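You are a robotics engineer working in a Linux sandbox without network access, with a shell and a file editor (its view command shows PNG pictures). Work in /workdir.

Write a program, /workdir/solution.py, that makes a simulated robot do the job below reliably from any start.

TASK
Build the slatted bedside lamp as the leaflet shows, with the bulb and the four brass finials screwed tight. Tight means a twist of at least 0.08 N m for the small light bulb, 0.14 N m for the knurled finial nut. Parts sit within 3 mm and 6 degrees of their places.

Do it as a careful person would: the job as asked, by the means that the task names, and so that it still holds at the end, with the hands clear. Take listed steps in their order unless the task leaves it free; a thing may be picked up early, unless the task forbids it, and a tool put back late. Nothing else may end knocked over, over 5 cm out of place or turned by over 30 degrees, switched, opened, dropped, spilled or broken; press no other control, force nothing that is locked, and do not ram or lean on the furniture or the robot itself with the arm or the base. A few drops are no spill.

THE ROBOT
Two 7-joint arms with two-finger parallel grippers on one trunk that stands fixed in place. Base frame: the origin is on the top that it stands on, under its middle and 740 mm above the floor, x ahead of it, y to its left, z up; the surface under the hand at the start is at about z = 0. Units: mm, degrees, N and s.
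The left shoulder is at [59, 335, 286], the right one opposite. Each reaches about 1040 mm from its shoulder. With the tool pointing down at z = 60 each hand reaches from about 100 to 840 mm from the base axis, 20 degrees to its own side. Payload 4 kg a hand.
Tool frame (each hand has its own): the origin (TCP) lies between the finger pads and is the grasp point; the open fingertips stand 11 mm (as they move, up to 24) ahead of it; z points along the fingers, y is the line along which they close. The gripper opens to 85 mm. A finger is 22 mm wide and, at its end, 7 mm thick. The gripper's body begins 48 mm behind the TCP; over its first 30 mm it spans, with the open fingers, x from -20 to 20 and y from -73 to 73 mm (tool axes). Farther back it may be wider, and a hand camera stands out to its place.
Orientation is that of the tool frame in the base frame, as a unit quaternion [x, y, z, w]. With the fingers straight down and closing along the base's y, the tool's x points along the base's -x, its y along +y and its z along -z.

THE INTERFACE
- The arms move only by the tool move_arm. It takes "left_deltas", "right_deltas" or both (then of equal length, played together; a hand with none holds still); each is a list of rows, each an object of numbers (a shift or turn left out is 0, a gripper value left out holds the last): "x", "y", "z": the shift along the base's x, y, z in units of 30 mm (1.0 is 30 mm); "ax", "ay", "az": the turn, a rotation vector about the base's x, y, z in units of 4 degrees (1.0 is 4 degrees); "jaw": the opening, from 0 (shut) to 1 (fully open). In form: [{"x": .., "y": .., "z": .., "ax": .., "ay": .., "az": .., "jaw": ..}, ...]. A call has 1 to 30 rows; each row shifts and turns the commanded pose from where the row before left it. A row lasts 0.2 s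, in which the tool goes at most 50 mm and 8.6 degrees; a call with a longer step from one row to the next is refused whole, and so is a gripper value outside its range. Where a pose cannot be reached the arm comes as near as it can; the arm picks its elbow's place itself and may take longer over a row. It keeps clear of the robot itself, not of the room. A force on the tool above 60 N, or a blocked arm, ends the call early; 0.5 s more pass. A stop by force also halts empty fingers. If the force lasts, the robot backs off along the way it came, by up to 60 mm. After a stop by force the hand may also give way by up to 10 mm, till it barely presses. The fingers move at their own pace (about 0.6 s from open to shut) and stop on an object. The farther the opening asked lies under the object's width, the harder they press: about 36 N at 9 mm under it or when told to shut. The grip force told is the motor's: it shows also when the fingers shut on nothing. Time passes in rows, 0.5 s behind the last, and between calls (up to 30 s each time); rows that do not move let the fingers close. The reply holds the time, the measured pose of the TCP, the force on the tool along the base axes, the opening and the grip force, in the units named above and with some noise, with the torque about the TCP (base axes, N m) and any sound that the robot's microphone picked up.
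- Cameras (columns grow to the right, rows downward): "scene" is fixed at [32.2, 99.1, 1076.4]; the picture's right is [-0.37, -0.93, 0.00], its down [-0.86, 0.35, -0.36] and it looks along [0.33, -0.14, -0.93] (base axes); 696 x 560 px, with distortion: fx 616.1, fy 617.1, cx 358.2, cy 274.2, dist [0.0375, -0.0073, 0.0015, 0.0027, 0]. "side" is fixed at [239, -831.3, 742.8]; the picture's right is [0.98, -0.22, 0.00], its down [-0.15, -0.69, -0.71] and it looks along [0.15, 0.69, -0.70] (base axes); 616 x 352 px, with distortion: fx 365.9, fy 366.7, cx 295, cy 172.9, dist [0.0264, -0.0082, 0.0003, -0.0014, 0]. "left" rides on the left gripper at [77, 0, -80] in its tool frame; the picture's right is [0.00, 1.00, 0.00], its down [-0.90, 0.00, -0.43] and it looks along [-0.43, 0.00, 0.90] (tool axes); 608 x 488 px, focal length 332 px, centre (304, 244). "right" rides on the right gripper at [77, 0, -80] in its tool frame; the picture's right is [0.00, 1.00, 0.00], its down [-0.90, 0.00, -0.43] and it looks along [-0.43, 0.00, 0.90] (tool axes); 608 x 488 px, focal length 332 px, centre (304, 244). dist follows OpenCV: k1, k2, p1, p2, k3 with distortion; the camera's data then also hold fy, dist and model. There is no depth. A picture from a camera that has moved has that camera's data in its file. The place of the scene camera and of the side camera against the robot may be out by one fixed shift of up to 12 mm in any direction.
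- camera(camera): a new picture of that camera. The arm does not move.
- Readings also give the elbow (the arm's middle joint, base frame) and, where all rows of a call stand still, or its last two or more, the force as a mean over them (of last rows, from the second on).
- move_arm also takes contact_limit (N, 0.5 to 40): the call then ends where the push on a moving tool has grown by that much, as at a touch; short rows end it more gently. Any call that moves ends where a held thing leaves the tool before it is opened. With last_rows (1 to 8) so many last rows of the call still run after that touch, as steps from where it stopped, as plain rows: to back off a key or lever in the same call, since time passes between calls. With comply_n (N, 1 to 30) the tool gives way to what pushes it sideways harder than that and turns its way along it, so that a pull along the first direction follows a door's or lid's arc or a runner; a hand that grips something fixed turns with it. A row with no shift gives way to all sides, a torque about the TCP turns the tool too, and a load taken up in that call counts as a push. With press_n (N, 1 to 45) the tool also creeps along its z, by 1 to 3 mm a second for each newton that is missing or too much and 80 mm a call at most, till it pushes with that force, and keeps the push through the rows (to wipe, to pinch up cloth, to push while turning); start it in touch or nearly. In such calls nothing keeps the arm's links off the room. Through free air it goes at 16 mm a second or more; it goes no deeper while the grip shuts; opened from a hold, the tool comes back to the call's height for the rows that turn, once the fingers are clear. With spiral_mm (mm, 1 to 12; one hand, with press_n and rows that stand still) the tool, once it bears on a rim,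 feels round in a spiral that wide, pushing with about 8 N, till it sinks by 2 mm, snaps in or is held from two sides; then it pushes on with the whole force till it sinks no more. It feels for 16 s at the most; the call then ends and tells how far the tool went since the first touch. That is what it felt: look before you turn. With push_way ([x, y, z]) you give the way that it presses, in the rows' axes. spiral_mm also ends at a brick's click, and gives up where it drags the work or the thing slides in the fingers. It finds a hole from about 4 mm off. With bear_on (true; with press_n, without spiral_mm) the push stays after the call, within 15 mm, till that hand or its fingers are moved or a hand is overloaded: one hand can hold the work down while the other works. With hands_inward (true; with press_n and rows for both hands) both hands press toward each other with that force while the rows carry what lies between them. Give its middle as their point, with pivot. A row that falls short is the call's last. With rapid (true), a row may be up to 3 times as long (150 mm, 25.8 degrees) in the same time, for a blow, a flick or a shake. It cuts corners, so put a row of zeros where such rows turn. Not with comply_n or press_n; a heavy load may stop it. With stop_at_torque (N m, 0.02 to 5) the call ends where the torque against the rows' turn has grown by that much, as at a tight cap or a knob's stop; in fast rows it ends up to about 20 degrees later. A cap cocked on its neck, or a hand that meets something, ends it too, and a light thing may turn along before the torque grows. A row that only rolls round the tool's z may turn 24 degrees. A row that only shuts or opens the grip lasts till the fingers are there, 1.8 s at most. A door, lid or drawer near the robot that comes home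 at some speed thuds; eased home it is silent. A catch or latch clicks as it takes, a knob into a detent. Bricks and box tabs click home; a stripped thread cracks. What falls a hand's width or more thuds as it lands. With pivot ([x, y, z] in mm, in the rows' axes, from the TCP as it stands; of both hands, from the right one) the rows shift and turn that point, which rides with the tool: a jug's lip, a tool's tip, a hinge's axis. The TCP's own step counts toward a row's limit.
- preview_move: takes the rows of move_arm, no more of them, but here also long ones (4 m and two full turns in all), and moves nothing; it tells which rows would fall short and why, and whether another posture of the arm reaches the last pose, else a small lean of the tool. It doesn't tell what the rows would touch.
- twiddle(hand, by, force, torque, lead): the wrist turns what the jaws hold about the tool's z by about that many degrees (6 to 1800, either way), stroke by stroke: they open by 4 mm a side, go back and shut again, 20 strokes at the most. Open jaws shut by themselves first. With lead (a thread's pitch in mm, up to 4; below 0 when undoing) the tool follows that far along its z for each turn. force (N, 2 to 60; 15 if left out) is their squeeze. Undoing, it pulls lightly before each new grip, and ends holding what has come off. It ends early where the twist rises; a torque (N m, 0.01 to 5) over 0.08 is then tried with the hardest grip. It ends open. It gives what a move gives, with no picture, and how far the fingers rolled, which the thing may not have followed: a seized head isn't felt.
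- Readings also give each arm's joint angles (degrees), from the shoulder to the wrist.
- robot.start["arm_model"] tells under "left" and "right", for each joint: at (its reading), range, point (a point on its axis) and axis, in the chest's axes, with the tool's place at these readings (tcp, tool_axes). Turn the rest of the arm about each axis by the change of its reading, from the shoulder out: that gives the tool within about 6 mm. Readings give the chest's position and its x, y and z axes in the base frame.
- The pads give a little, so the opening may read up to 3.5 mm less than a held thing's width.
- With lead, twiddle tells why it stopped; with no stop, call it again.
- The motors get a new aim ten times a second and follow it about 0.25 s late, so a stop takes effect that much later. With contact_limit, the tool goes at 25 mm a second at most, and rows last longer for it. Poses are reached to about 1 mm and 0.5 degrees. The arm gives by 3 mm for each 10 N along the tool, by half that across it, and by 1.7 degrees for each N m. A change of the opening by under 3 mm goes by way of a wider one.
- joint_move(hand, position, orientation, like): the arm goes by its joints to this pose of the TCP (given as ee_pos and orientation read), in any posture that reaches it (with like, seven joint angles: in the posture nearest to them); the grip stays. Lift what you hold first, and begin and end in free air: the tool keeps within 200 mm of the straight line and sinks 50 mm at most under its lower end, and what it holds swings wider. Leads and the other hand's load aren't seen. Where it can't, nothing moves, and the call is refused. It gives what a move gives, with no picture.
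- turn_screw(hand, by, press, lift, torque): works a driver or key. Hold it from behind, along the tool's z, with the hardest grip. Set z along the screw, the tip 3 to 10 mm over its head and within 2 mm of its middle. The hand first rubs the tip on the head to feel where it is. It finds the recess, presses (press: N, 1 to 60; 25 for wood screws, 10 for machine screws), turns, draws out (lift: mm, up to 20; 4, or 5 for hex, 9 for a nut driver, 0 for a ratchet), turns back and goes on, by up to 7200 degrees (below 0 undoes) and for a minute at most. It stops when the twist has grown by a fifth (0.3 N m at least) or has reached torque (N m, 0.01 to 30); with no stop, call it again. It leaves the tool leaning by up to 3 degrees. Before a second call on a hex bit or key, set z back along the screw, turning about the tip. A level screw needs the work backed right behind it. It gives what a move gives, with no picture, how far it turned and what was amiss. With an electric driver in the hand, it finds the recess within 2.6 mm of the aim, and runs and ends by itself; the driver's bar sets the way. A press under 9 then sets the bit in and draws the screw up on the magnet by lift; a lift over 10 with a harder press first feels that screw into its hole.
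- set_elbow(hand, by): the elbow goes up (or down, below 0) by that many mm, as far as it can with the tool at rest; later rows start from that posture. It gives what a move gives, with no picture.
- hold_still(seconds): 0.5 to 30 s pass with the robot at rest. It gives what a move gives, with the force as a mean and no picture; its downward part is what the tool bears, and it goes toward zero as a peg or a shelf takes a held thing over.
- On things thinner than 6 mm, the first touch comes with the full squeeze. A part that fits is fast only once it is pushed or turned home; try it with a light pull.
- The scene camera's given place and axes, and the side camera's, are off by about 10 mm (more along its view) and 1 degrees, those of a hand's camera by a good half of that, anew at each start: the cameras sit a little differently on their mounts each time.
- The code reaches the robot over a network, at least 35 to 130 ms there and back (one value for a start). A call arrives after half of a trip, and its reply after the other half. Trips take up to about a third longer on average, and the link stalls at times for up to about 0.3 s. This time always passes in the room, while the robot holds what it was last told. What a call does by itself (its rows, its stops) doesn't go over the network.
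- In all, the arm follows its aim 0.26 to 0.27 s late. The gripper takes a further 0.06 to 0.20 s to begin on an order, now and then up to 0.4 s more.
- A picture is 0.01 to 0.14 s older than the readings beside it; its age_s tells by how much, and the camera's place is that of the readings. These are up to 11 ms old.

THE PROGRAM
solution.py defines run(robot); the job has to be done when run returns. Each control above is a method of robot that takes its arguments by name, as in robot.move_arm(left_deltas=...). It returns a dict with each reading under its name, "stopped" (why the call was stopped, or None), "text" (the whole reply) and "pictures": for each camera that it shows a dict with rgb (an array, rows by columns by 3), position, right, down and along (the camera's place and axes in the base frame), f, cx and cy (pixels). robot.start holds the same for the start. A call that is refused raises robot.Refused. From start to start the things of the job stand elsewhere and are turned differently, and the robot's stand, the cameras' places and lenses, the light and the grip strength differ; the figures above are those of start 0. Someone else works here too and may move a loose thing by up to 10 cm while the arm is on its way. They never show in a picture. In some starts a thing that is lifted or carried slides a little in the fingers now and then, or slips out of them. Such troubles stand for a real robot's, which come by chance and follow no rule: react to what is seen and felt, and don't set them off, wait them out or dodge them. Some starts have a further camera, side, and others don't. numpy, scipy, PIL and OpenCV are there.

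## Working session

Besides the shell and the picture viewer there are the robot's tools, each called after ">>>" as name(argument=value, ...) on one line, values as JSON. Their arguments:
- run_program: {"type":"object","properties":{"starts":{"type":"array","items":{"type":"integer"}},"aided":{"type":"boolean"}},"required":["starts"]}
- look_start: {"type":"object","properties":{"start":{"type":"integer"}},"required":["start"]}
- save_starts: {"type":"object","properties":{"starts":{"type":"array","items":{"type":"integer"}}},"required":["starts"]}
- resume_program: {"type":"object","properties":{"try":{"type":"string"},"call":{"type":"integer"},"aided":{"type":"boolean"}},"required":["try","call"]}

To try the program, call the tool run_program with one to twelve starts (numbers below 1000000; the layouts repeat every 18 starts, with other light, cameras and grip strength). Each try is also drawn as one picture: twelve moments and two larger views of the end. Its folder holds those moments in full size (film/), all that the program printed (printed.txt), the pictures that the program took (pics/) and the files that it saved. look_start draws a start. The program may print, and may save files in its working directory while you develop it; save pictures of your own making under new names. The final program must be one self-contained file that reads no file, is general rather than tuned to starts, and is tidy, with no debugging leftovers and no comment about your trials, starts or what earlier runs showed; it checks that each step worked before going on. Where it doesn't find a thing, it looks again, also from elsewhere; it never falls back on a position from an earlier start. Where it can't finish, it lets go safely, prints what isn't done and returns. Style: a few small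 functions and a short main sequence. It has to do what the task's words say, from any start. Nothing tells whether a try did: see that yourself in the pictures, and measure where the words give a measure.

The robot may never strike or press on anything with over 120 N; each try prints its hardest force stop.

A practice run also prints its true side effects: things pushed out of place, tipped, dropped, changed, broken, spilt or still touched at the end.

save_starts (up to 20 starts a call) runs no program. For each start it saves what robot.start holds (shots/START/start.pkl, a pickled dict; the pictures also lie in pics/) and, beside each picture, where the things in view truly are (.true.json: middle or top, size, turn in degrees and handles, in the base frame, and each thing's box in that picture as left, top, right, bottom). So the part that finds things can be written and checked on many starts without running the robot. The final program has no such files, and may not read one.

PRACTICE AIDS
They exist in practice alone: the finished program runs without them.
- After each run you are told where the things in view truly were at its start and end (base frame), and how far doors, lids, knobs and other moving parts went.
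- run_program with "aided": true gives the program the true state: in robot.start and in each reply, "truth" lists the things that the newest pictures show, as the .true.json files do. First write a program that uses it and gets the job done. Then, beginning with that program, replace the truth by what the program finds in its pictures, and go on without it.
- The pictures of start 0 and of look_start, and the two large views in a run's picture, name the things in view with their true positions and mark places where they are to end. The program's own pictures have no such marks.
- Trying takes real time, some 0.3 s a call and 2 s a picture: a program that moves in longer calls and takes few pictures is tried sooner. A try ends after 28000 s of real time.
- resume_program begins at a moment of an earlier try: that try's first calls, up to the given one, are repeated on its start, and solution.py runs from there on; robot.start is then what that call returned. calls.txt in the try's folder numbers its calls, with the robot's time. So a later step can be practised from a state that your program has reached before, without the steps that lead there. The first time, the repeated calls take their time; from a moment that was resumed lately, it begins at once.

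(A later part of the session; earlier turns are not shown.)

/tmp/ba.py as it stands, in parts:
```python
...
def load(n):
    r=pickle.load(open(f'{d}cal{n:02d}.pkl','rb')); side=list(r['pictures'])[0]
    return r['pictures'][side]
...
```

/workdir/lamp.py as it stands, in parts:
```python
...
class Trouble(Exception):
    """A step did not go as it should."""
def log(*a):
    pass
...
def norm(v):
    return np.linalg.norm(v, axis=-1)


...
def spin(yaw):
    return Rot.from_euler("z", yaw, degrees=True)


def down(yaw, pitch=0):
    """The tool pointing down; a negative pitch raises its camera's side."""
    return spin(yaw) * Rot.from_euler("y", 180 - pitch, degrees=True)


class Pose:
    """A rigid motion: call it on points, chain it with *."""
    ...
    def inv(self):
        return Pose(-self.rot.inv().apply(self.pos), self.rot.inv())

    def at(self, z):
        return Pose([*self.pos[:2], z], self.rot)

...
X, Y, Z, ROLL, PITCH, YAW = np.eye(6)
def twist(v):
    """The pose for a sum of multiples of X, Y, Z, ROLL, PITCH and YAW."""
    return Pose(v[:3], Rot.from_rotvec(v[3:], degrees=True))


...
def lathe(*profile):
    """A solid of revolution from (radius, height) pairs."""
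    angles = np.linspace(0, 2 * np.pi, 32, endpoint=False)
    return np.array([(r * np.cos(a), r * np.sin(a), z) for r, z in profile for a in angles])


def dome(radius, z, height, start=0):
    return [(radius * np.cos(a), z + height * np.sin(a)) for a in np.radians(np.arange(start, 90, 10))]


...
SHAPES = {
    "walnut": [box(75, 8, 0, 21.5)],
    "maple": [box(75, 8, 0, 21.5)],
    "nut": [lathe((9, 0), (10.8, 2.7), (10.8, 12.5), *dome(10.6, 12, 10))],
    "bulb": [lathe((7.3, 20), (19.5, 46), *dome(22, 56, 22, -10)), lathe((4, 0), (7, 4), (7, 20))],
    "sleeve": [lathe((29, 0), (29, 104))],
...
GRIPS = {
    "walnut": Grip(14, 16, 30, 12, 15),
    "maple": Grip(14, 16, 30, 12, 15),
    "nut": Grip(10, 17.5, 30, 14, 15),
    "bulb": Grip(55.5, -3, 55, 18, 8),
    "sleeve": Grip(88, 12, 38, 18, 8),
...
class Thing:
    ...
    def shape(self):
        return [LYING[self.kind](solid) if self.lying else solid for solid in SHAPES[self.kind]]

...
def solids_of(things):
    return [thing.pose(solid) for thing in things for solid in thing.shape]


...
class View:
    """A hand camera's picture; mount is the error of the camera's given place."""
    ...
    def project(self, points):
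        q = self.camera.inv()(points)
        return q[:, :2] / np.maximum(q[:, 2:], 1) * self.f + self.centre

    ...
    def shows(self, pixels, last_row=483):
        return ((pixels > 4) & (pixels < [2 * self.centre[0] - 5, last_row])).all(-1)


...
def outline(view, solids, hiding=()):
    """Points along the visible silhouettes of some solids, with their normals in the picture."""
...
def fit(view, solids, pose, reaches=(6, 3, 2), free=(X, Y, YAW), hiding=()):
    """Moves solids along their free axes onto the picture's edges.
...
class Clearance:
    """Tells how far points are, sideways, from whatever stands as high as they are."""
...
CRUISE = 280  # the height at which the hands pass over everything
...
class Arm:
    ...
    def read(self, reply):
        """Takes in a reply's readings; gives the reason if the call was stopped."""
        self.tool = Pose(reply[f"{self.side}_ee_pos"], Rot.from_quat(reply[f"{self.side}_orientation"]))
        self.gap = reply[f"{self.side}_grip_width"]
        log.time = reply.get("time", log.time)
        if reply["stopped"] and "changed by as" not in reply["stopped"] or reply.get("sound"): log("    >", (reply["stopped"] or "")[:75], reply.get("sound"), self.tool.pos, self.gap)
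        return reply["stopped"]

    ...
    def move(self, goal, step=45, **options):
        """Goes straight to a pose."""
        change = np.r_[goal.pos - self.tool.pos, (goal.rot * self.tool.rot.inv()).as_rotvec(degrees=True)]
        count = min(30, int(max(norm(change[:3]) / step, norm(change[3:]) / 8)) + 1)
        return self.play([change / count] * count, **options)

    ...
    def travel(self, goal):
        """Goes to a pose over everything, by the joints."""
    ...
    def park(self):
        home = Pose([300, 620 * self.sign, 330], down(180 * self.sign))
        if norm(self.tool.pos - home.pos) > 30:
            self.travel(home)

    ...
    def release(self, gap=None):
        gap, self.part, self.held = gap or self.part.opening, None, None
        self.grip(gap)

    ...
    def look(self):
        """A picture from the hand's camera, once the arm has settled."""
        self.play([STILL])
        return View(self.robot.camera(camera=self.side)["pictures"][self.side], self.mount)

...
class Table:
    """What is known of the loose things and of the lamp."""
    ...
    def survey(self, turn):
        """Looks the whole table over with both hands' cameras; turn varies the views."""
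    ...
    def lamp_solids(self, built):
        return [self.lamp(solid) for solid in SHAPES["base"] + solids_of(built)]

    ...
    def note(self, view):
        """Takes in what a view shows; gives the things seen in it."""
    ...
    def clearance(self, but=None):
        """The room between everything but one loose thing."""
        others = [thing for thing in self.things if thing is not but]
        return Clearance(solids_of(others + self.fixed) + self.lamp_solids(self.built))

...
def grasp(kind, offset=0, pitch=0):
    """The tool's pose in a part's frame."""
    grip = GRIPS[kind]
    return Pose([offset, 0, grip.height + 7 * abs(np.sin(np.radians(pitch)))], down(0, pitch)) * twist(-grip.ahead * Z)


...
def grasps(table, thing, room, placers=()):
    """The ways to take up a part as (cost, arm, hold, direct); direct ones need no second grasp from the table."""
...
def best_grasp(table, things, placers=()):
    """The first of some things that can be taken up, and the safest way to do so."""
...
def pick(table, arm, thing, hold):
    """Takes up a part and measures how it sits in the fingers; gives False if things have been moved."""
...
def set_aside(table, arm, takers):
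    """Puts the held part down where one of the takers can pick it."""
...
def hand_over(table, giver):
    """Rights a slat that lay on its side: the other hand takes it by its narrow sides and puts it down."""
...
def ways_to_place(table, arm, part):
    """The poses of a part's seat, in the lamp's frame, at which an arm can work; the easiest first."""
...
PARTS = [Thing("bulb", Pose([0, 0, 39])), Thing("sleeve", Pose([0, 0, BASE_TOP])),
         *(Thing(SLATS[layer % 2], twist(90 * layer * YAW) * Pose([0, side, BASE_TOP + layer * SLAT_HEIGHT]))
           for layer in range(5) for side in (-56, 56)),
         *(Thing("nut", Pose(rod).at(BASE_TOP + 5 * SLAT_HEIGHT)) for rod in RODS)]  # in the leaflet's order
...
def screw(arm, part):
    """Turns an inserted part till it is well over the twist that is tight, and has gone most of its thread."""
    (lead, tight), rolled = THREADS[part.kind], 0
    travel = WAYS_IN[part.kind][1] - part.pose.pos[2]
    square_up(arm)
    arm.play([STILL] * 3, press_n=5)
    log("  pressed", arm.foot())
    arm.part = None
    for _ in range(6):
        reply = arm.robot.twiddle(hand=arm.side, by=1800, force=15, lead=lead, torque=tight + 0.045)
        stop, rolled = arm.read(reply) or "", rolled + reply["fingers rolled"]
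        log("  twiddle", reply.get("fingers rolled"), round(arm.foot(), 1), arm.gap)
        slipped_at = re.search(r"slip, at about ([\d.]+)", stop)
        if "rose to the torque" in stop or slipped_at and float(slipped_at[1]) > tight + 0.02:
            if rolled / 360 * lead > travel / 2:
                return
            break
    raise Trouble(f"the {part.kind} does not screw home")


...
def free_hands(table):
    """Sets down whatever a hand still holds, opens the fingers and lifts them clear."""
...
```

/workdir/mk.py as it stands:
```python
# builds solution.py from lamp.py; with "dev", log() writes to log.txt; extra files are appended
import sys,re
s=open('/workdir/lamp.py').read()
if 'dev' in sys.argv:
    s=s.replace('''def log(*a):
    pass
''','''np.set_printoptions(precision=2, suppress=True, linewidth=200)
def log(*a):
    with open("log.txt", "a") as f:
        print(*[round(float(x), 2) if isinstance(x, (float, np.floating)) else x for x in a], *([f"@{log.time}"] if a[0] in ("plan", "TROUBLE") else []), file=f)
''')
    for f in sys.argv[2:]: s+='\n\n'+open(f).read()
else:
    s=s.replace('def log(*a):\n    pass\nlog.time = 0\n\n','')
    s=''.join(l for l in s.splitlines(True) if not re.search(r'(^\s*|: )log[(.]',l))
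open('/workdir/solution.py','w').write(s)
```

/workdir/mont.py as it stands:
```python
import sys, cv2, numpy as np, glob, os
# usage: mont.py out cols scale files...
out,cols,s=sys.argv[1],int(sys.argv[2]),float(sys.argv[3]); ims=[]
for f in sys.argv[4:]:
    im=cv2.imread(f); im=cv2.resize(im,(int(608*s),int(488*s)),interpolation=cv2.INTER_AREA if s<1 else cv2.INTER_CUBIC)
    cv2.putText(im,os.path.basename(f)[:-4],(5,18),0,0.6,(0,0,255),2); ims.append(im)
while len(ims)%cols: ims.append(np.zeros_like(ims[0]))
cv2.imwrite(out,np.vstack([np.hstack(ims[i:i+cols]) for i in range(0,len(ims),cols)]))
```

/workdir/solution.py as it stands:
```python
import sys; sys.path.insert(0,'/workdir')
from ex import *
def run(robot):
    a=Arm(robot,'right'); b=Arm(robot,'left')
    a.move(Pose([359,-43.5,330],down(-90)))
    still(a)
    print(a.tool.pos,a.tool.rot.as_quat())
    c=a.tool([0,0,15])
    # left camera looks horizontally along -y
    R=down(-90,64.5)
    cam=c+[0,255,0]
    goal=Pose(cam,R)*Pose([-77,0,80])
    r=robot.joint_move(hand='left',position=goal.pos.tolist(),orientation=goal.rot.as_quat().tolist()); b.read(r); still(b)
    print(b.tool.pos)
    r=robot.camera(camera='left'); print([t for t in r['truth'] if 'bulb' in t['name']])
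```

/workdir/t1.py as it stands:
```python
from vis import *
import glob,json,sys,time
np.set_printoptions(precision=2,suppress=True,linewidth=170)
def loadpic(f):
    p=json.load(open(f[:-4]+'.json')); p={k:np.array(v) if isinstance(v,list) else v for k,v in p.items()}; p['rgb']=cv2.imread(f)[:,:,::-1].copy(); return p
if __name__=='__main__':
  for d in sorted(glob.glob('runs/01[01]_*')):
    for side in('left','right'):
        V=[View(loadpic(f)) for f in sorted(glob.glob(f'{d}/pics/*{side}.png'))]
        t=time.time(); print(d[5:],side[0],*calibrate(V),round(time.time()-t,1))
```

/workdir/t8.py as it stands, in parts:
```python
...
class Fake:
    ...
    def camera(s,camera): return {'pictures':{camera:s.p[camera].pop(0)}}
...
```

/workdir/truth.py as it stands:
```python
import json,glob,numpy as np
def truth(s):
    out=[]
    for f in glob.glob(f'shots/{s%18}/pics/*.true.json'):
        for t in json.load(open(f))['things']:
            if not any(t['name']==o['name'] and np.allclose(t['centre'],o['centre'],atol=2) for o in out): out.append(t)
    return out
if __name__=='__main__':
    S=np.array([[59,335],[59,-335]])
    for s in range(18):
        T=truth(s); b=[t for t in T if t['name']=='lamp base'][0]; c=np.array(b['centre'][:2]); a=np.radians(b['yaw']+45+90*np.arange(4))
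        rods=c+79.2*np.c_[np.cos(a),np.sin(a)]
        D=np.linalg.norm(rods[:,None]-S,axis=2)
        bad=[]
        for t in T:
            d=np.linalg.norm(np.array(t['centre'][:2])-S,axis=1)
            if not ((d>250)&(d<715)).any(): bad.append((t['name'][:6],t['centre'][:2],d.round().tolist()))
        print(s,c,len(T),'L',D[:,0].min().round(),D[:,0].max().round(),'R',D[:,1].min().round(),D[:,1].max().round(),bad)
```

```bash
cd /workdir && python - <<'E'
s=open('/workdir/lamp.py').read()
a=s.index('        if "rose to the torque" in stop'); b=s.index('    raise Trouble(f"the {part.kind} does not screw home")')
s=s[:a]+'''        holds_fast = "rose to the torque" in stop or slipped_at and float(slipped_at[1]) > tight + 0.02
        if holds_fast and rolled / 360 * lead > travel - 1.5:
            return
'''+s[b:]
open('/workdir/lamp.py','w').write(s)
E
cat > t9.py <<'E'
# planning test on all 18 layouts from the truth
import lamp, pickle, time, sys
from lamp import *
from truth import truth
np.set_printoptions(precision=1,suppress=True,linewidth=200)
K={'walnut slat':'walnut','maple slat':'maple','small light bulb':'bulb','frosted sleeve':'sleeve','knurled finial nut':'nut'}
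class Fake:
    start=pickle.load(open('shots/0/start.pkl','rb'))
def table(s):
    T=Table(Fake); T.fixed=[Thing('leaflet',Pose([800,0,0])),Thing('robot',Pose())]
    for t in truth(s):
        p=Pose([*t['centre'][:2],0],spin(t['yaw']))
        if t['name']=='lamp base': T.lamp=p
        elif t['name'] in K: T.things.append(Thing(K[t['name']],p,False,1))
        elif 'block' in t['name'] or 'stand' in t['name']: T.things.append(Thing('block',p,False,1))
    return T
if __name__=='__main__':
  for s in range(18):
    T=table(s)
    t0=time.time(); room=Clearance(solids_of(T.fixed)+T.lamp_solids(PARTS)); out=[]
    for th in T.things:
        if th.kind in GRIPS and norm(th.pose.pos-T.lamp.pos)<200 and not any(grasps(T,th,room)): out.append(f'HEM {th.kind}{th.pose.pos[:2]}')
    last=[]
    lamp.log=lambda *a:last.append(a); lamp.log.time=0
    for part in PARTS:
        pl=[a for a in T.arms if ways_to_place(T,a,part)]
        if not pl: out.append('NOPLACER')
        things=sorted((t for t in T.things if t.kind==part.kind),key=lambda t:norm(t.pose.pos-T.lamp.pos))
        if things:
            try:
                th,arm,tool,direct=best_grasp(T,things,pl); T.things.remove(th); a=last[-1]
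                if not direct or a[-1]<9 or th is not things[0]: out.append(f"{len(T.built)}:{th.kind[0]}{a[3][0]}{a[2]}{'D' if direct else ''}{'' if th is things[0] else '*'} t{a[-2]} m{a[-1]:.0f}")
            except Trouble: out.append(f'!! {part.kind} {[t.pose.pos[:2] for t in things]}')
        T.built.append(part)
    print(s,round(time.time()-t0),' | '.join(out),flush=True)
E
python t9.py
```

```text
0 6 8:mr[ 206. -358.] t15 m86 | 11:wl[252. 372.] t15 m128
1 8 0:br[ 305. -330.] t15 m22 | 4:mr[217.  33.] t0 m18 | 6:wl[245. 314.] t15 m29 | 7:wl[204. 384.] t15 m106
2 8 0:br[ 289. -413.] t15 m175 | 1:sl[ 144. -214.] t15 m23 | 8:ml[ 187. -368.] t15 m16 | 11:wr[220. 368.] t15 m19
3 7 HEM maple[ 243. -270.] | 2:wr[309. -20.] t0 m14 | 4:ml[ 243. -270.] t0 m9 | 5:mr[ 292. -326.] t0 m43 | 8:mr[ 188. -463.] t15 m111 | 11:wr[231. 310.] t0 m60
4 7 8:mr[ 261. -367.] t15 m136
5 7 7:wl[261. 309.] t15 m80
6 7 2:wl[ 187. -250.] t0 m31
7 7 0:bl[ 149. -269.] t15 m31 | 2:wl[473. -23.]D t0 m8 | 5:ml[ 282. -303.] t0 m63 | 7:wl[53. 86.] t15 m20 | 8:mr[ 276. -403.] t0 m40 | 13:nl[290. 320.] t15 m23 | 14:nl[289. 369.] t15 m162
8 7 2:wr[501. -11.]D t0 m6 | 8:mr[ 290. -339.] t0 m89 | 11:wr[142. 211.] t0 m48 | 14:nl[258. 339.] t15 m126
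9 7 5:ml[  96. -127.] t15 m34 | 8:mr[ 273. -353.] t15 m37 | 11:wl[215. 429.] t30 m90
10 7 5:mr[ 252. -351.] t15 m95
11 6 8:mr[ 283. -417.] t0 m102 | 11:wl[226. 327.] t15 m113
12 7 2:wr[328. -28.] t0 m14 | 5:mr[ 203. -400.] t15 m120
13 5 9:mr[ 236. -424.] t15 m104 | 14:nl[286. 325.] t15 m152
14 5 1:sr[ 147. -199.] t15 m77 | 14:nl[195. 460.] t15 m117
15 5 5:mr[ 272. -290.] t15 m60 | 9:mr[ 193. -411.] t15 m106
16 6 14:nl[341. 344.] t0 m175
17 6 3:wr[357. -13.] t0 m23 | 4:mr[ 257. -410.] t15 m20 | 8:mr[ 145. -508.] t15 m117 | 10:wl[445. 205.] t0 m92
```

```bash
cd /workdir && cat > drop.py <<'E'
NAMES={'walnut':'walnut','maple':'maple','nut':'nut','bulb':'bulb','sleeve':'sleeve'}
def show_truth(robot,kind,arm,near):
    r=robot.camera(camera=arm.side)
    log("TRUTH",kind,[(t['centre'],t['yaw'],t['tilt']) for t in r.get('truth',[]) if kind in t['name'] and norm(np.array(t['centre'][:2])-near[:2])<150])
def run(robot):
    table=Table(robot); table.survey(0)
    kinds=['walnut','maple','nut','bulb','sleeve']; spots={}
    for kind in kinds:
        try:
            for _ in range(4):
                things=sorted((t for t in table.things if t.kind==kind),key=lambda t:norm(t.pose.pos-[380,0,0]))
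                thing,arm,hold,direct=best_grasp(table,things,table.arms)
                if pick(table,arm,thing,hold): break
            room=table.clearance()
            P=[p for p in itertools.product(range(300,520,20),range(-300,301,20),[0]) if 350<norm((p-arm.shoulder)[:2])<600 and norm(p-table.lamp.pos)>190]
            p=np.array(max(P,key=lambda p:room(np.array([p]))))
            yaw=180+arm.sign*(-20+25*kinds.index(kind))+len(table.things)*7%40-20
            lean={'nut':55*PITCH,'bulb':25*PITCH,'sleeve':45*PITCH}.get(kind,50*arm.sign*ROLL)
            z={'nut':22,'bulb':8,'sleeve':28}.get(kind,32)
            goal=Pose(p+[0,0,z],spin(yaw))*twist(lean)*arm.held.inv()
            arm.travel(goal); arm.release(thing.opening+10); arm.move(arm.tool*twist(-80*Z)); arm.move(arm.tool.at(CRUISE)); arm.travel(Pose(p+[0,0,CRUISE],down(yaw)))
            show_truth(robot,kind,arm,p); spots[kind]=p
            table.fallen.add(kind); table.note(arm.look())
        except Trouble as t: log("TROUBLE drop",t); free_hands(table)
    table.survey(10)
    for kind in kinds:
        for attempt in range(3):
            try:
                lying=[t for t in table.things if t.kind==kind and t.lying]
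                if not lying: log("none lying",kind); break
                thing,arm,hold,direct=best_grasp(table,lying,table.arms)
                if pick(table,arm,thing,hold):
                    hand_over(table,arm) if direct else set_aside(table,arm,table.arms)
                    arm=min(table.arms,key=lambda a:a.tool.pos[2])
                    show_truth(robot,kind,arm,arm.tool.pos)
            except Trouble as t: log("TROUBLE",t); free_hands(table)
    for arm in table.arms: arm.park()
E
python mk.py dev drop.py && python - <<'E'
from lamp import *
# sign check: camera side should be raised for the round parts
for p in (45,-45): print(p,(twist(p*PITCH)*grasp('nut')).rot.apply([1,0,0]).round(2))
E
```

```text
45 [-0.71  0.    0.71]
-45 [-0.71  0.   -0.71]
```

>>> run_program(starts=[100,101,102,103], aided=true)

```text
start 100: the program ran to its end; ended at 484 s after 256 calls; force stops 1, the hardest at 82 N; side effects: none; picture: runs/026_start100/film.png
truly, at the start (base frame, mm): lamp base middle [394.0, -101.0, 75.0], turned 179.0 degrees; frosted sleeve middle [364.0, -259.0, 52.0], turned 177.0 degrees; walnut slat middle [219.0, 275.0, 11.0], turned 45.0 degrees; walnut slat middle [369.0, 260.0, 11.0], turned 89.0 degrees; maple slat middle [272.0, -549.0, 11.0], turned 116.0 degrees; maple slat middle [252.0, -351.0, 11.0], turned -159.0 degrees; walnut slat middle [225.0, 84.0, 11.0], turned 2.0 degrees; walnut slat middle [452.0, 163.0, 11.0], turned -60.0 degrees; maple slat middle [602.0, -207.0, 11.0], turned 171.0 degrees; maple slat middle [559.0, -352.0, 11.0], turned 48.0 degrees; walnut slat middle [329.0, 34.0, 11.0], turned -4.0 degrees; walnut slat middle [205.0, -138.0, 11.0], turned 60.0 degrees; small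 light bulb middle [526.0, -37.0, 39.0], turned -160.0 degrees; knurled finial nut middle [423.0, 274.0, 11.0], turned 67.0 degrees; knurled finial nut middle [436.0, 56.0, 11.0], turned 132.0 degrees; knurled finial nut middle [516.0, -103.0, 11.0], turned 118.0 degrees
truly, at the end (base frame, mm): lamp base middle [400.0, -76.0, 75.0], turned -172.0 degrees; frosted sleeve middle [483.0, -202.0, 42.0], turned 63.0 degrees; walnut slat middle [219.0, 275.0, 11.0], turned 45.0 degrees; walnut slat middle [369.0, 260.0, 11.0], turned 89.0 degrees; maple slat middle [272.0, -549.0, 11.0], turned 116.0 degrees; maple slat middle [252.0, -351.0, 11.0], turned -159.0 degrees; walnut slat middle [225.0, 84.0, 11.0], turned 2.0 degrees; walnut slat middle [452.0, 163.0, 11.0], turned -60.0 degrees; maple slat middle [300.0, 183.0, 11.0], turned 135.0 degrees; maple slat middle [559.0, -352.0, 11.0], turned 48.0 degrees; walnut slat middle [496.0, 283.0, 11.0], turned -14.0 degrees; walnut slat middle [205.0, -138.0, 11.0], turned 60.0 degrees; small light bulb middle [475.0, -282.0, 17.0], turned 96.0 degrees; knurled finial nut middle [423.0, 274.0, 11.0], turned 67.0 degrees; knurled finial nut middle [546.0, 333.0, 11.0], turned -63.0 degrees; knurled finial nut middle [516.0, -103.0, 11.0], turned 118.0 degrees

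start 101: the program ran to its end; ended at 612 s after 323 calls; force stops 0; side effects: none; picture: runs/026_start101/film.png
truly, at the start (base frame, mm): lamp base middle [380.0, -50.0, 75.0], turned -90.0 degrees; frosted sleeve middle [547.0, -380.0, 52.0], turned 100.0 degrees; walnut slat middle [400.0, 312.0, 11.0], turned -179.0 degrees; walnut slat middle [226.0, 327.0, 11.0], turned -144.0 degrees; maple slat middle [284.0, -417.0, 11.0], turned -72.0 degrees; maple slat middle [444.0, -427.0, 11.0], turned -111.0 degrees; walnut slat middle [302.0, 247.0, 11.0], turned 0.0 degrees; walnut slat middle [310.0, 178.0, 11.0], turned -7.0 degrees; maple slat middle [191.0, -265.0, 11.0], turned 173.0 degrees; maple slat middle [305.0, -196.0, 11.0], turned -11.0 degrees; walnut slat middle [297.0, 128.0, 11.0], turned -5.0 degrees; walnut slat middle [186.0, -22.0, 11.0], turned -62.0 degrees; small light bulb middle [514.0, -113.0, 39.0], turned -156.0 degrees; knurled finial nut middle [406.0, 97.0, 11.0], turned 116.0 degrees; knurled finial nut middle [492.0, 196.0, 11.0], turned 29.0 degrees; knurled finial nut middle [243.0, 80.0, 11.0], turned 42.0 degrees
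truly, at the end (base frame, mm): lamp base middle [380.0, -50.0, 75.0], turned -90.0 degrees; frosted sleeve middle [538.0, -419.0, 52.0], turned -37.0 degrees; walnut slat middle [400.0, 312.0, 11.0], turned -179.0 degrees; walnut slat middle [226.0, 327.0, 11.0], turned -144.0 degrees; maple slat middle [284.0, -417.0, 11.0], turned -72.0 degrees; maple slat middle [444.0, -427.0, 11.0], turned -111.0 degrees; walnut slat middle [302.0, 247.0, 11.0], turned 0.0 degrees; walnut slat middle [310.0, 178.0, 11.0], turned -7.0 degrees; maple slat middle [191.0, -265.0, 11.0], turned 173.0 degrees; maple slat middle [417.0, -288.0, 11.0], turned 5.0 degrees; walnut slat middle [268.0, -180.0, 11.0], turned 0.0 degrees; walnut slat middle [186.0, -22.0, 11.0], turned -62.0 degrees; small light bulb middle [437.0, 157.0, 16.0], turned -170.0 degrees; knurled finial nut middle [493.0, 262.0, 12.0], turned -143.0 degrees; knurled finial nut middle [492.0, 196.0, 11.0], turned 29.0 degrees; knurled finial nut middle [243.0, 80.0, 11.0], turned 42.0 degrees

start 102: the program ran to its end; ended at 460 s after 258 calls; force stops 0; side effects: none; picture: runs/026_start102/film.png
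truly, at the start (base frame, mm): lamp base middle [268.0, -140.0, 75.0], turned 90.0 degrees; frosted sleeve middle [571.0, -388.0, 52.0], turned -134.0 degrees; walnut slat middle [398.0, 316.0, 11.0], turned 39.0 degrees; walnut slat middle [216.0, 141.0, 11.0], turned 2.0 degrees; maple slat middle [408.0, -581.0, 11.0], turned 180.0 degrees; maple slat middle [203.0, -400.0, 11.0], turned 169.0 degrees; walnut slat middle [257.0, 210.0, 11.0], turned -13.0 degrees; walnut slat middle [299.0, 98.0, 11.0], turned -5.0 degrees; maple slat middle [573.0, -288.0, 11.0], turned 179.0 degrees; maple slat middle [375.0, -299.0, 11.0], turned -166.0 degrees; walnut slat middle [287.0, 34.0, 11.0], turned 4.0 degrees; walnut slat middle [328.0, -28.0, 11.0], turned -4.0 degrees; small light bulb middle [513.0, -149.0, 39.0], turned 149.0 degrees; knurled finial nut middle [409.0, -105.0, 11.0], turned 162.0 degrees; knurled finial nut middle [415.0, -153.0, 11.0], turned 160.0 degrees; knurled finial nut middle [423.0, 156.0, 11.0], turned -93.0 degrees
truly, at the end (base frame, mm): lamp base middle [268.0, -140.0, 75.0], turned 90.0 degrees; frosted sleeve middle [483.0, -157.0, 29.0], turned 62.0 degrees; walnut slat middle [398.0, 316.0, 11.0], turned 39.0 degrees; walnut slat middle [216.0, 141.0, 11.0], turned 2.0 degrees; maple slat middle [408.0, -581.0, 11.0], turned 180.0 degrees; maple slat middle [203.0, -400.0, 11.0], turned 169.0 degrees; walnut slat middle [257.0, 210.0, 11.0], turned -13.0 degrees; walnut slat middle [299.0, 98.0, 11.0], turned -5.0 degrees; maple slat middle [573.0, -288.0, 11.0], turned 179.0 degrees; maple slat middle [439.0, -242.0, 11.0], turned -173.0 degrees; walnut slat middle [287.0, 34.0, 11.0], turned 4.0 degrees; walnut slat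 middle [478.0, 79.0, 11.0], turned 32.0 degrees; small light bulb middle [488.0, -210.0, 17.0], turned 49.0 degrees; knurled finial nut middle [409.0, -105.0, 11.0], turned 162.0 degrees; knurled finial nut middle [415.0, -153.0, 11.0], turned 160.0 degrees; knurled finial nut middle [423.0, 156.0, 11.0], turned -93.0 degrees

start 103: the program ran to its end; ended at 476 s after 270 calls; force stops 0; side effects: none; picture: runs/026_start103/film.png
truly, at the start (base frame, mm): lamp base middle [359.0, -43.0, 75.0], turned -71.0 degrees; frosted sleeve middle [562.0, -346.0, 52.0], turned -24.0 degrees; walnut slat middle [428.0, 398.0, 11.0], turned 11.0 degrees; walnut slat middle [402.0, 302.0, 11.0], turned -19.0 degrees; maple slat middle [236.0, -424.0, 11.0], turned -137.0 degrees; maple slat middle [171.0, -223.0, 11.0], turned 81.0 degrees; walnut slat middle [516.0, 134.0, 11.0], turned -109.0 degrees; walnut slat middle [326.0, 236.0, 11.0], turned -173.0 degrees; maple slat middle [575.0, -178.0, 11.0], turned -42.0 degrees; maple slat middle [336.0, -244.0, 11.0], turned -132.0 degrees; walnut slat middle [240.0, 143.0, 11.0], turned -2.0 degrees; walnut slat middle [178.0, -17.0, 11.0], turned 112.0 degrees; small light bulb middle [538.0, -58.0, 39.0], turned -64.0 degrees; knurled finial nut middle [470.0, 236.0, 11.0], turned 168.0 degrees; knurled finial nut middle [219.0, 241.0, 11.0], turned -159.0 degrees; knurled finial nut middle [286.0, 325.0, 11.0], turned -41.0 degrees
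truly, at the end (base frame, mm): lamp base middle [359.0, -43.0, 75.0], turned -71.0 degrees; frosted sleeve middle [540.0, -361.0, 52.0], turned -151.0 degrees; walnut slat middle [428.0, 398.0, 11.0], turned 11.0 degrees; walnut slat middle [402.0, 302.0, 11.0], turned -19.0 degrees; maple slat middle [236.0, -424.0, 11.0], turned -137.0 degrees; maple slat middle [171.0, -223.0, 11.0], turned 81.0 degrees; walnut slat middle [480.0, 126.0, 11.0], turned -8.0 degrees; walnut slat middle [326.0, 236.0, 11.0], turned -173.0 degrees; maple slat middle [575.0, -178.0, 11.0], turned -42.0 degrees; maple slat middle [421.0, -299.0, 11.0], turned -174.0 degrees; walnut slat middle [240.0, 143.0, 11.0], turned -2.0 degrees; walnut slat middle [178.0, -17.0, 11.0], turned 112.0 degrees; small light bulb middle [334.0, 172.0, 16.0], turned 111.0 degrees; knurled finial nut middle [470.0, 236.0, 11.0], turned 168.0 degrees; knurled finial nut middle [219.0, 241.0, 11.0], turned -159.0 degrees; knurled finial nut middle [286.0, 325.0, 11.0], turned -41.0 degrees
```

```bash
cd /workdir && cat > show.sh <<'E'
#!/bin/bash
grep -vE "^mount|^grain${2:+|$2}" $1/log.txt | sed -E 's/^survey.*\] (-?[0-9.]+) ([0-9]+) (.*)/survey \2 \3/; s/ +/ /g; s/\[ /[/g; s/\. / /g; s/\.\]/]/g; s/ \]/]/g' | cut -c1-${3:-130}
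E
./show.sh runs/026_start101 "^  at|^  held" 110; grep -h "^survey" runs/026_*/log.txt | grep -o "..L\[[^]]*\]" | tr '\n' ' '; grep -h TRUTH runs/026_start10[023]/log.txt
```

```text
survey 17 wa[301 247] wa[225 327] wa[399 312] wa[309 179] wa[296 128] nu[242 81] bu[514 -112] nu[491 196] nu[4
plan walnut [296 128] left -185 True 15 [0 -0 30] 0 14.33 @79.7
 seen True False [-0.2 -0.01] -0.07 1.0
 seen False False [0.03 -0.14] -0.02 1.0
TRUTH walnut [([492.0, 76.0, 8.0], -7.0, 90)]
 new walnut True [498.61 75.72 0] 0.85
plan maple [305 -195] right -191 True 8 [0 -0 30] 0 22.92 @131.2
 seen True False [-0.58 -0.21] -0.05 1.0
 seen False False [-0.07 -0.17] 0.02 1.0
TRUTH maple [([444.0, -427.0, 11.0], -111.0, 0), ([417.0, -288.0, 11.0], 5.0, 0)]
 new maple False [417.59 -287.62 0] 1.0
plan nut [407 98] left -211 True 20 [0 -0 28] 0 11.46 @175.4
 seen True False [-1.53 1.07] 0.13 0.87
 seen True False [0.04 -0.55] -0.25 0.8
TRUTH nut [([400.0, 312.0, 11.0], -179.0, 0), ([493.0, 262.0, 12.0], -143.0, 48), ([492.0, 196.0, 11.0], 29.0,
 new nut True [493.9 263.39 0] 0.95
plan bulb [514 -112] right -211 True 10 [-0 0 52] 0 23.78 @221.7
 seen False False [-0.42 -0.77] 0.0 0.58
 seen False False [0.06 -0.3] 0.0 0.41
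 new bulb False [514.21 -112.4 0] 1.0
plan bulb [514 -112] left -209 True 10 [-0 0 52] 0 25.41 @246.5
 seen False False [-1.35 -0.12] 0.0 0.61
 seen False False [0.25 -0.14] 0.0 0.45
 new bulb False [512.57 -112.19 0] 0.93
plan bulb [513 -112] right -148 True 11 [-0 0 52] 0 20.06 @271.1
 seen False False [0.69 -1.6] 0.0 0.53
 seen False False [0.11 0.18] 0.0 0.48
TRUTH bulb [([437.0, 157.0, 16.0], -170.0, 74)]
plan sleeve [548 -380] right -178 True 9 [0 -0 100] 0 222.27 @315.9
 seen False False [0.02 0.14] 0.0 0.92
 seen True False [-0.11 -0.1] -0.07 0.99
TROUBLE drop it found no way there; nothing moved
 aside [540 -420 0] 45.0 38.49
 slide 57.2 [-0 -0 -2.05] [0 0 0] 0.46
 lower -6 -1.8
 new walnut False [225.11 327.66 0] 1.0
 new walnut False [300.91 247.38 0] 1.0
 new walnut False [399.18 312.31 0] 0.97
 new walnut False [308.62 178.52 0] 0.96
 new nut False [493.63 264.64 0] 0.9
 new nut False [241.39 81.16 0] 0.88
 new nut True [416.14 233.54 0] 0.88
 new nut True [491.75 196.75 0] 0.87
 new bulb False [421.51 158.8 0] 0.75
 new walnut False [185.32 -20.97 0] 0.97
 new walnut True [495.17 77.46 0] 1.0
 new sleeve False [538.75 -418.03 0] 1.0
 new maple False [284.38 -415.67 0] 0.97
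 new maple False [191.66 -264.86 0] 0.96
 new maple False [417.6 -287.45 0] 0.86
 new block False [470.42 -239.2 0] 0.97
 new maple False [444.89 -425.75 0] 0.95
survey 17 wa[226 327] wa[301 247] wa[399 312] wa[309 179] nu[494 263] nu[241 81] nu[416 233] nu[491 196] buL[4
plan walnutL [495 77] left -7 True 12 [0 -0 30] 0 23.4 @448.5
 seen True True [3.78 1.09] 0.36 0.96
 seen True True [-0.78 -0.2] -0.09 0.85
TROUBLE it found no way there; nothing moved @506.6
 aside [300 -210 0] -180.0 35.62
 slide 21.9 [0.11 0 -5.78] [-0 -0.31 0] 0.38
 lower -6 0.2
plan walnutL [299 -210] right -180 True 7 [-0 0 30] 0 31.62 @530.4
 seen True True [-0.26 -1.25] -0.19 0.97
 seen True True [0.48 -0] -0.01 0.95
 taken 15.8 [0.41 0.08 -0.07]
 aside [270 -180 0] 0.0 37.24
 slide 15.8 [1.97 0 6.22] [-0 -8.5 -0] 0.85
 lower -6 -1.3
TRUTH walnut [([268.0, -180.0, 11.0], 0.0, 0)]
none lying walnut
none lying maple
none lying nut
TROUBLE no suitable part is in sight and in reach @601.2
TROUBLE no suitable part is in sight and in reach @604.6
TROUBLE no suitable part is in sight and in reach @604.6
none lying sleeve
nuL[ 514. -103.] waL[ 476. -899.] buL[ 463. -281.] buL[  92. -339.] nuL[312.  -8.] waL[249.  88.] buL[430. 170.] waL[495.  77.] slL[759. 403.] slL[ 485. -157.] waL[258.  35.] nuL[499. 160.] buL[322. 177.] maL[ 271. -859.] maL[ 399. -859.] TRUTH walnut [([369.0, 260.0, 11.0], 89.0, 0), ([452.0, 163.0, 11.0], -60.0, 0), ([494.0, 283.0, 11.0], -14.0, 0)]
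TRUTH nut [([369.0, 260.0, 11.0], 89.0, 0), ([452.0, 163.0, 11.0], -60.0, 0), ([496.0, 283.0, 11.0], -14.0, 0), ([423.0, 274.0, 11.0], 67.0, 0), ([546.0, 333.0, 11.0], -63.0, 90)]
TRUTH bulb [([501.0, -259.0, 17.0], 37.0, 74)]
TRUTH sleeve [([483.0, -202.0, 42.0], 63.0, 73)]
TRUTH walnut [([478.0, 79.0, 11.0], 32.0, 0)]
TRUTH maple [([573.0, -288.0, 11.0], 179.0, 0), ([439.0, -242.0, 11.0], -173.0, 0)]
TRUTH bulb [([499.0, -140.0, 17.0], 68.0, 74)]
TRUTH sleeve [([483.0, -157.0, 29.0], 62.0, 90)]
TRUTH walnut [([480.0, 126.0, 11.0], -8.0, 0)]
TRUTH maple [([421.0, -299.0, 11.0], -174.0, 0)]
TRUTH nut [([480.0, 126.0, 11.0], -8.0, 0), ([470.0, 236.0, 11.0], 168.0, 0)]
TRUTH bulb [([334.0, 172.0, 16.0], 111.0, 74)]
```

```bash
cd /workdir && grep -B3 -A2 "    >" runs/026_start100/log.txt | cut -c1-150 | head -20; ls runs/026_start101/pics | grep png | tr '\n' ' ' | sed 's/.png//g'; ls runs/026_start101/pics | grep -v png | head -5; cat runs/026_start101/pics/$(ls runs/026_start101/pics | grep json | head -1) | tr -d ' \n' | cut -c1-400; awk '$2>440 && $2<512' runs/026_start101/calls.txt | tr '\n' ';'
```

```text
  seen False False [ 0.09 -0.03] 0.04 1.0
  at [-0.32 -0.57 -0.3 ]
  held 16.2 [0.18 0.69] 0.04 0.85
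    > stopped in row 6 (right hand): the force on the tool passed its limit at 82 None [364.3 106.   39.4] 14.6
TROUBLE drop stopped in row 6 (right hand): the force on the tool passed its limit at 82 N (the readings are from after the stop); the commanded pose 
  aside [300. 180.   0.] -225.0 34.38
000_left 000_right 000_scene 000_side 007_left 010_left 014_left 017_left 021_left 025_left 029_left 036_right 039_right 043_right 046_right 050_right 054_right 058_right 066_left 070_left 078_left 089_left 091_left 099_right 102_right 110_right 120_right 123_right 130_left 133_left 141_left 151_left 154_left 161_right 164_right 167_right 174_left 177_left 181_left 188_right 191_right 198_right 208_right 210_right 216_right 219_right 227_right 235_right 247_left 250_left 253_left 256_left 259_left 263_left 266_left 271_right 275_right 278_right 281_right 284_right 287_right 291_right 298_left 301_left 308_left 317_left 329_right 332_right 339_right 358_left 364_left 000_left.json
000_right.json
000_scene.json
000_side.json
007_left.json
{"position":[385.2,284.6,380.2],"right":[-0.0016,1.0,0.0002],"down":[0.9024,0.0013,0.4309],"along":[0.4309,0.0009,-0.9024],"f":332.2,"cx":304.0,"cy":244.0,"age_s":0.032}
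246 440.3 s joint_move;247 441.2 s move_arm;248 441.3 s camera;249 447.6 s joint_move;250 448.5 s move_arm;251 448.6 s camera;252 480.5 s joint_move;253 482.0 s move_arm;254 488.1 s joint_move;255 489.5 s move_arm;256 490.3 s move_arm;257 490.4 s camera;258 495.2 s move_arm;259 496.0 s move_arm;260 496.1 s camera;261 498.6 s move_arm;262 499.7 s move_arm;263 500.7 s move_arm;264 501.5 s move_arm;265 502.6 s move_arm;266 503.4 s move_arm;267 503.5 s camera;268 505.2 s move_arm;269 506.6 s move_arm;270 507.5 s move_arm;
```

```bash
cd /workdir && P=runs/026_start101/pics && python mont.py v/a.png 3 0.72 $P/161_right.png $P/164_right.png $P/167_right.png $P/174_left.png $P/177_left.png $P/235_right.png
```

```text
(no output)
```

View /workdir/v/a.png

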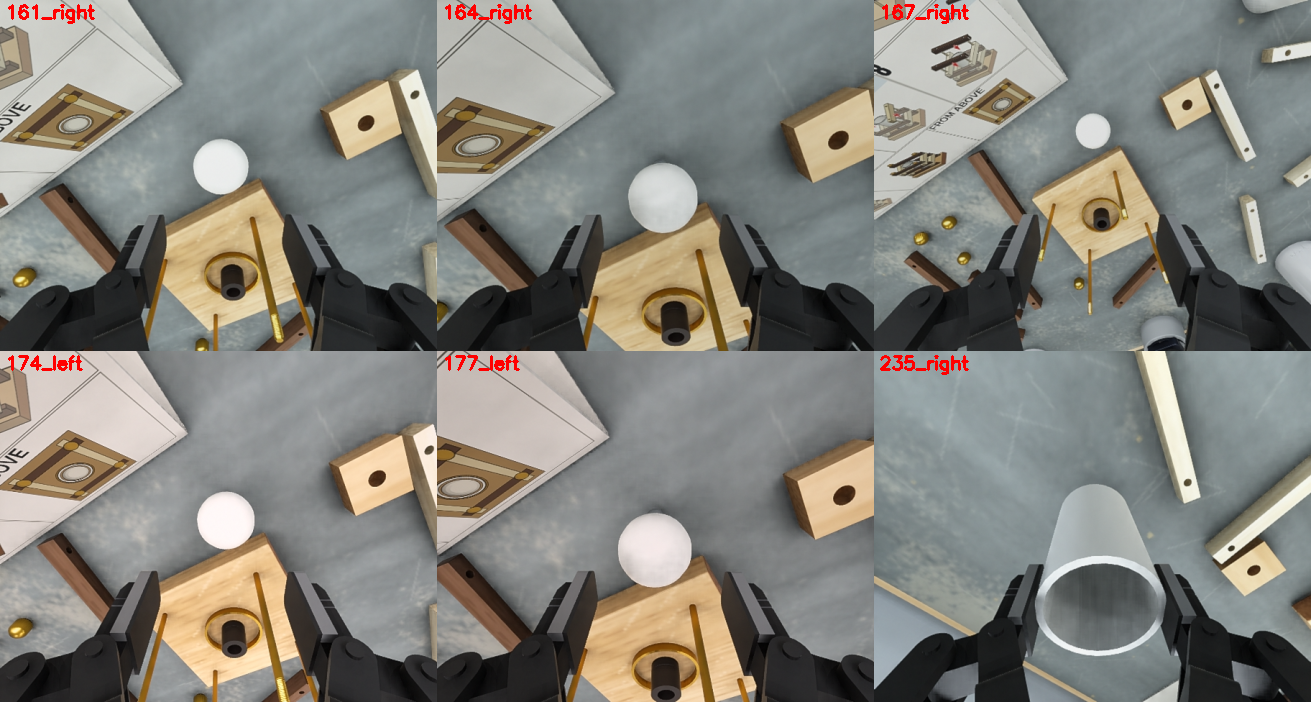

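```bash
cd /workdir && cat > off.py <<'E'
import re,json,glob,lamp
from lamp import *
from t1 import loadpic
np.set_printoptions(precision=2,suppress=True,linewidth=200)
def mounts(d):
    L=[l for l in open(d+'/log.txt') if l.startswith('mount')]
    return {s:np.array([float(x) for x in re.findall(r'-?\d+\.\d*',l)[:6]]) for s,l in zip(('left','right'),L)}
def view(d,n):
    f=glob.glob(f'{d}/pics/{n:03d}_*.png')[0]; return View(loadpic(f),mounts(d)[f[:-4].split('_')[-1]])
def numbers(d): return [int(f.split('/')[-1][:3]) for f in sorted(glob.glob(d+'/pics/*.png')) if '/000' not in f]
def tool_of(v):
    R=Rot.from_matrix(np.array([[0,1,0],[-0.9024,0,-0.4309],[-0.4309,0,0.9024]]).T)
    return v.given*Pose([77,0,-80],R).inv()
def draw(v,solids,half=70,k=3,hiding=()):
    c=v.project(np.vstack(solids)).mean(0).astype(int); im=cv2.copyMakeBorder(v.rgb.clip(0,255).astype(np.uint8)[...,::-1].copy(),200,200,200,200,0)
    im=cv2.resize(im[200+c[1]-half:200+c[1]+half,200+c[0]-half:200+c[0]+half],None,fx=k,fy=k,interpolation=cv2.INTER_CUBIC)
    for u in v.project(outline(v,solids,hiding)[0]): cv2.circle(im,tuple(int(x) for x in (u-c+half+0.5)*k),1,(0,0,255),-1)
    return im
E
cat > t13.py <<'E'
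from off import *
d='runs/026_start101'
for n in (161,164,174,177,188,191):
    v=view(d,n); print(n,[(r,round(fit(v,[lathe((7.3,20),(19.5,46),*dome(r,z,78-z,-10)),SHAPES['bulb'][1]],Pose([514,-113,0]),free=(X,Y))[1],2)) for r in (21.5,22,22.5,23) for z in (55.5,)])
for n in (216,219,227):
    v=view(d,n); print(n,tool_of(v).pos,[(r,round(fit(v,[lathe((29,0),(29,104)),lathe((r,104))],Pose([547,-380,0]),free=(X,Y))[1],2)) for r in (25.5,26,26.5,27)])
E
python t13.py; grep -n "held" runs/026_start10*/log.txt | cut -c14-80 | awk '{printf "%s %s | ",$3,$NF}'
```

```text
161 [(21.5, np.float64(0.38)), (22, np.float64(0.52)), (22.5, np.float64(1.0)), (23, np.float64(0.77))]
164 [(21.5, np.float64(0.3)), (22, np.float64(0.4)), (22.5, np.float64(0.74)), (23, np.float64(0.71))]
174 [(21.5, np.float64(0.4)), (22, np.float64(0.57)), (22.5, np.float64(1.0)), (23, np.float64(0.59))]
177 [(21.5, np.float64(0.46)), (22, np.float64(0.46)), (22.5, np.float64(0.81)), (23, np.float64(0.65))]
188 [(21.5, np.float64(0.37)), (22, np.float64(0.55)), (22.5, np.float64(1.0)), (23, np.float64(0.73))]
191 [(21.5, np.float64(0.3)), (22, np.float64(0.36)), (22.5, np.float64(0.74)), (23, np.float64(0.67))]
216 [ 550.12 -379.04  198.63] [(25.5, np.float64(0.95)), (26, np.float64(0.7)), (26.5, np.float64(0.52)), (27, np.float64(0.52))]
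219 [ 547.5  -379.66  137.77] [(25.5, np.float64(0.98)), (26, np.float64(0.65)), (26.5, np.float64(0.56)), (27, np.float64(0.56))]
227 [ 548.68 -379.48   99.58] [(25.5, np.float64(0.87)), (26, np.float64(0.63)), (26.5, np.float64(0.49)), (27, np.float64(0.49))]
16.0 0.91 | 16.2 0.85 | 21.7 0.75 | 44.5 0.39 | 56.5 0.99 | 16.1 0.84 | 16.1 0.97 | 21.5 0.5 | 44.0 0.51 | 57.2 0.82 | 21.9 0.76 | 21.9 0.86 | 16.1 1.0 | 15.7 1.0 | 21.5 0.68 | 43.7 0.55 | 57.6 0.92 | 15.9 0.8 | 16.2 0.67 | 21.4 0.44 | 43.2 0.53 | 56.2 0.95 | 
```

```bash
cd /workdir && cat > t13.py <<'E'
from off import *
d='runs/026_start101'; ims=[]
for n in (130,133,141):
    v=view(d,n); p,s=fit(v,SHAPES['nut'],Pose([406,97,0]),free=(X,Y)); print(s); ims.append(draw(v,[p(SHAPES['nut'][0])],45,4))
def best(d,xy,k=3):
    V=[view(d,n) for n in numbers(d)]
    V=[v for v in V if v.shows(v.project(np.array([[*xy,11]])),400).all()]
    return sorted(V,key=lambda v:norm(v.camera.pos-[*xy,11]))[:k]
for d,xy,yaw in (('runs/026_start101',(493,262),-143),('runs/026_start100',(546,333),-63)):
  for v in best(d,xy,3):
    t=Thing('nut',Pose(),True)
    p,s=max((fit(v,t.shape,Pose([*xy,0],spin(y))) for y in range(0,360,45)),key=lambda f:f[1]); print(norm(v.camera.pos-[*xy,11]),p.pos,p.yaw,s,fit(v,SHAPES['nut'],Pose([*xy,0]))[1])
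    ims.append(draw(v,[p(t.shape[0])],30,6))
cv2.imwrite('v/a.png',np.vstack([np.hstack(ims[i:i+3]) for i in (0,3,6)]))
E
python t13.py
```

```text
0.8833333333333333
0.8166666666666667
0.38333333333333336
278.56193743875576 [490.19 265.55   0.  ] -46.99977117113435 0.1282051282051282 0.0
352.2669867505079 [493.93 263.43   0.  ] 10.301507190977802 0.95 0.65
352.47890358007317 [494.   263.28   0.  ] 10.634497270190536 0.95 0.6666666666666666
349.1068782352665 [546.56 334.44   0.  ] -239.17281727974174 0.5833333333333334 0.6833333333333333
349.11509142990025 [546.56 334.55   0.  ] -239.53438909888735 0.55 0.6333333333333333
352.5446870049397 [546. 333.   0.] 0.0 0.0 0.0
```

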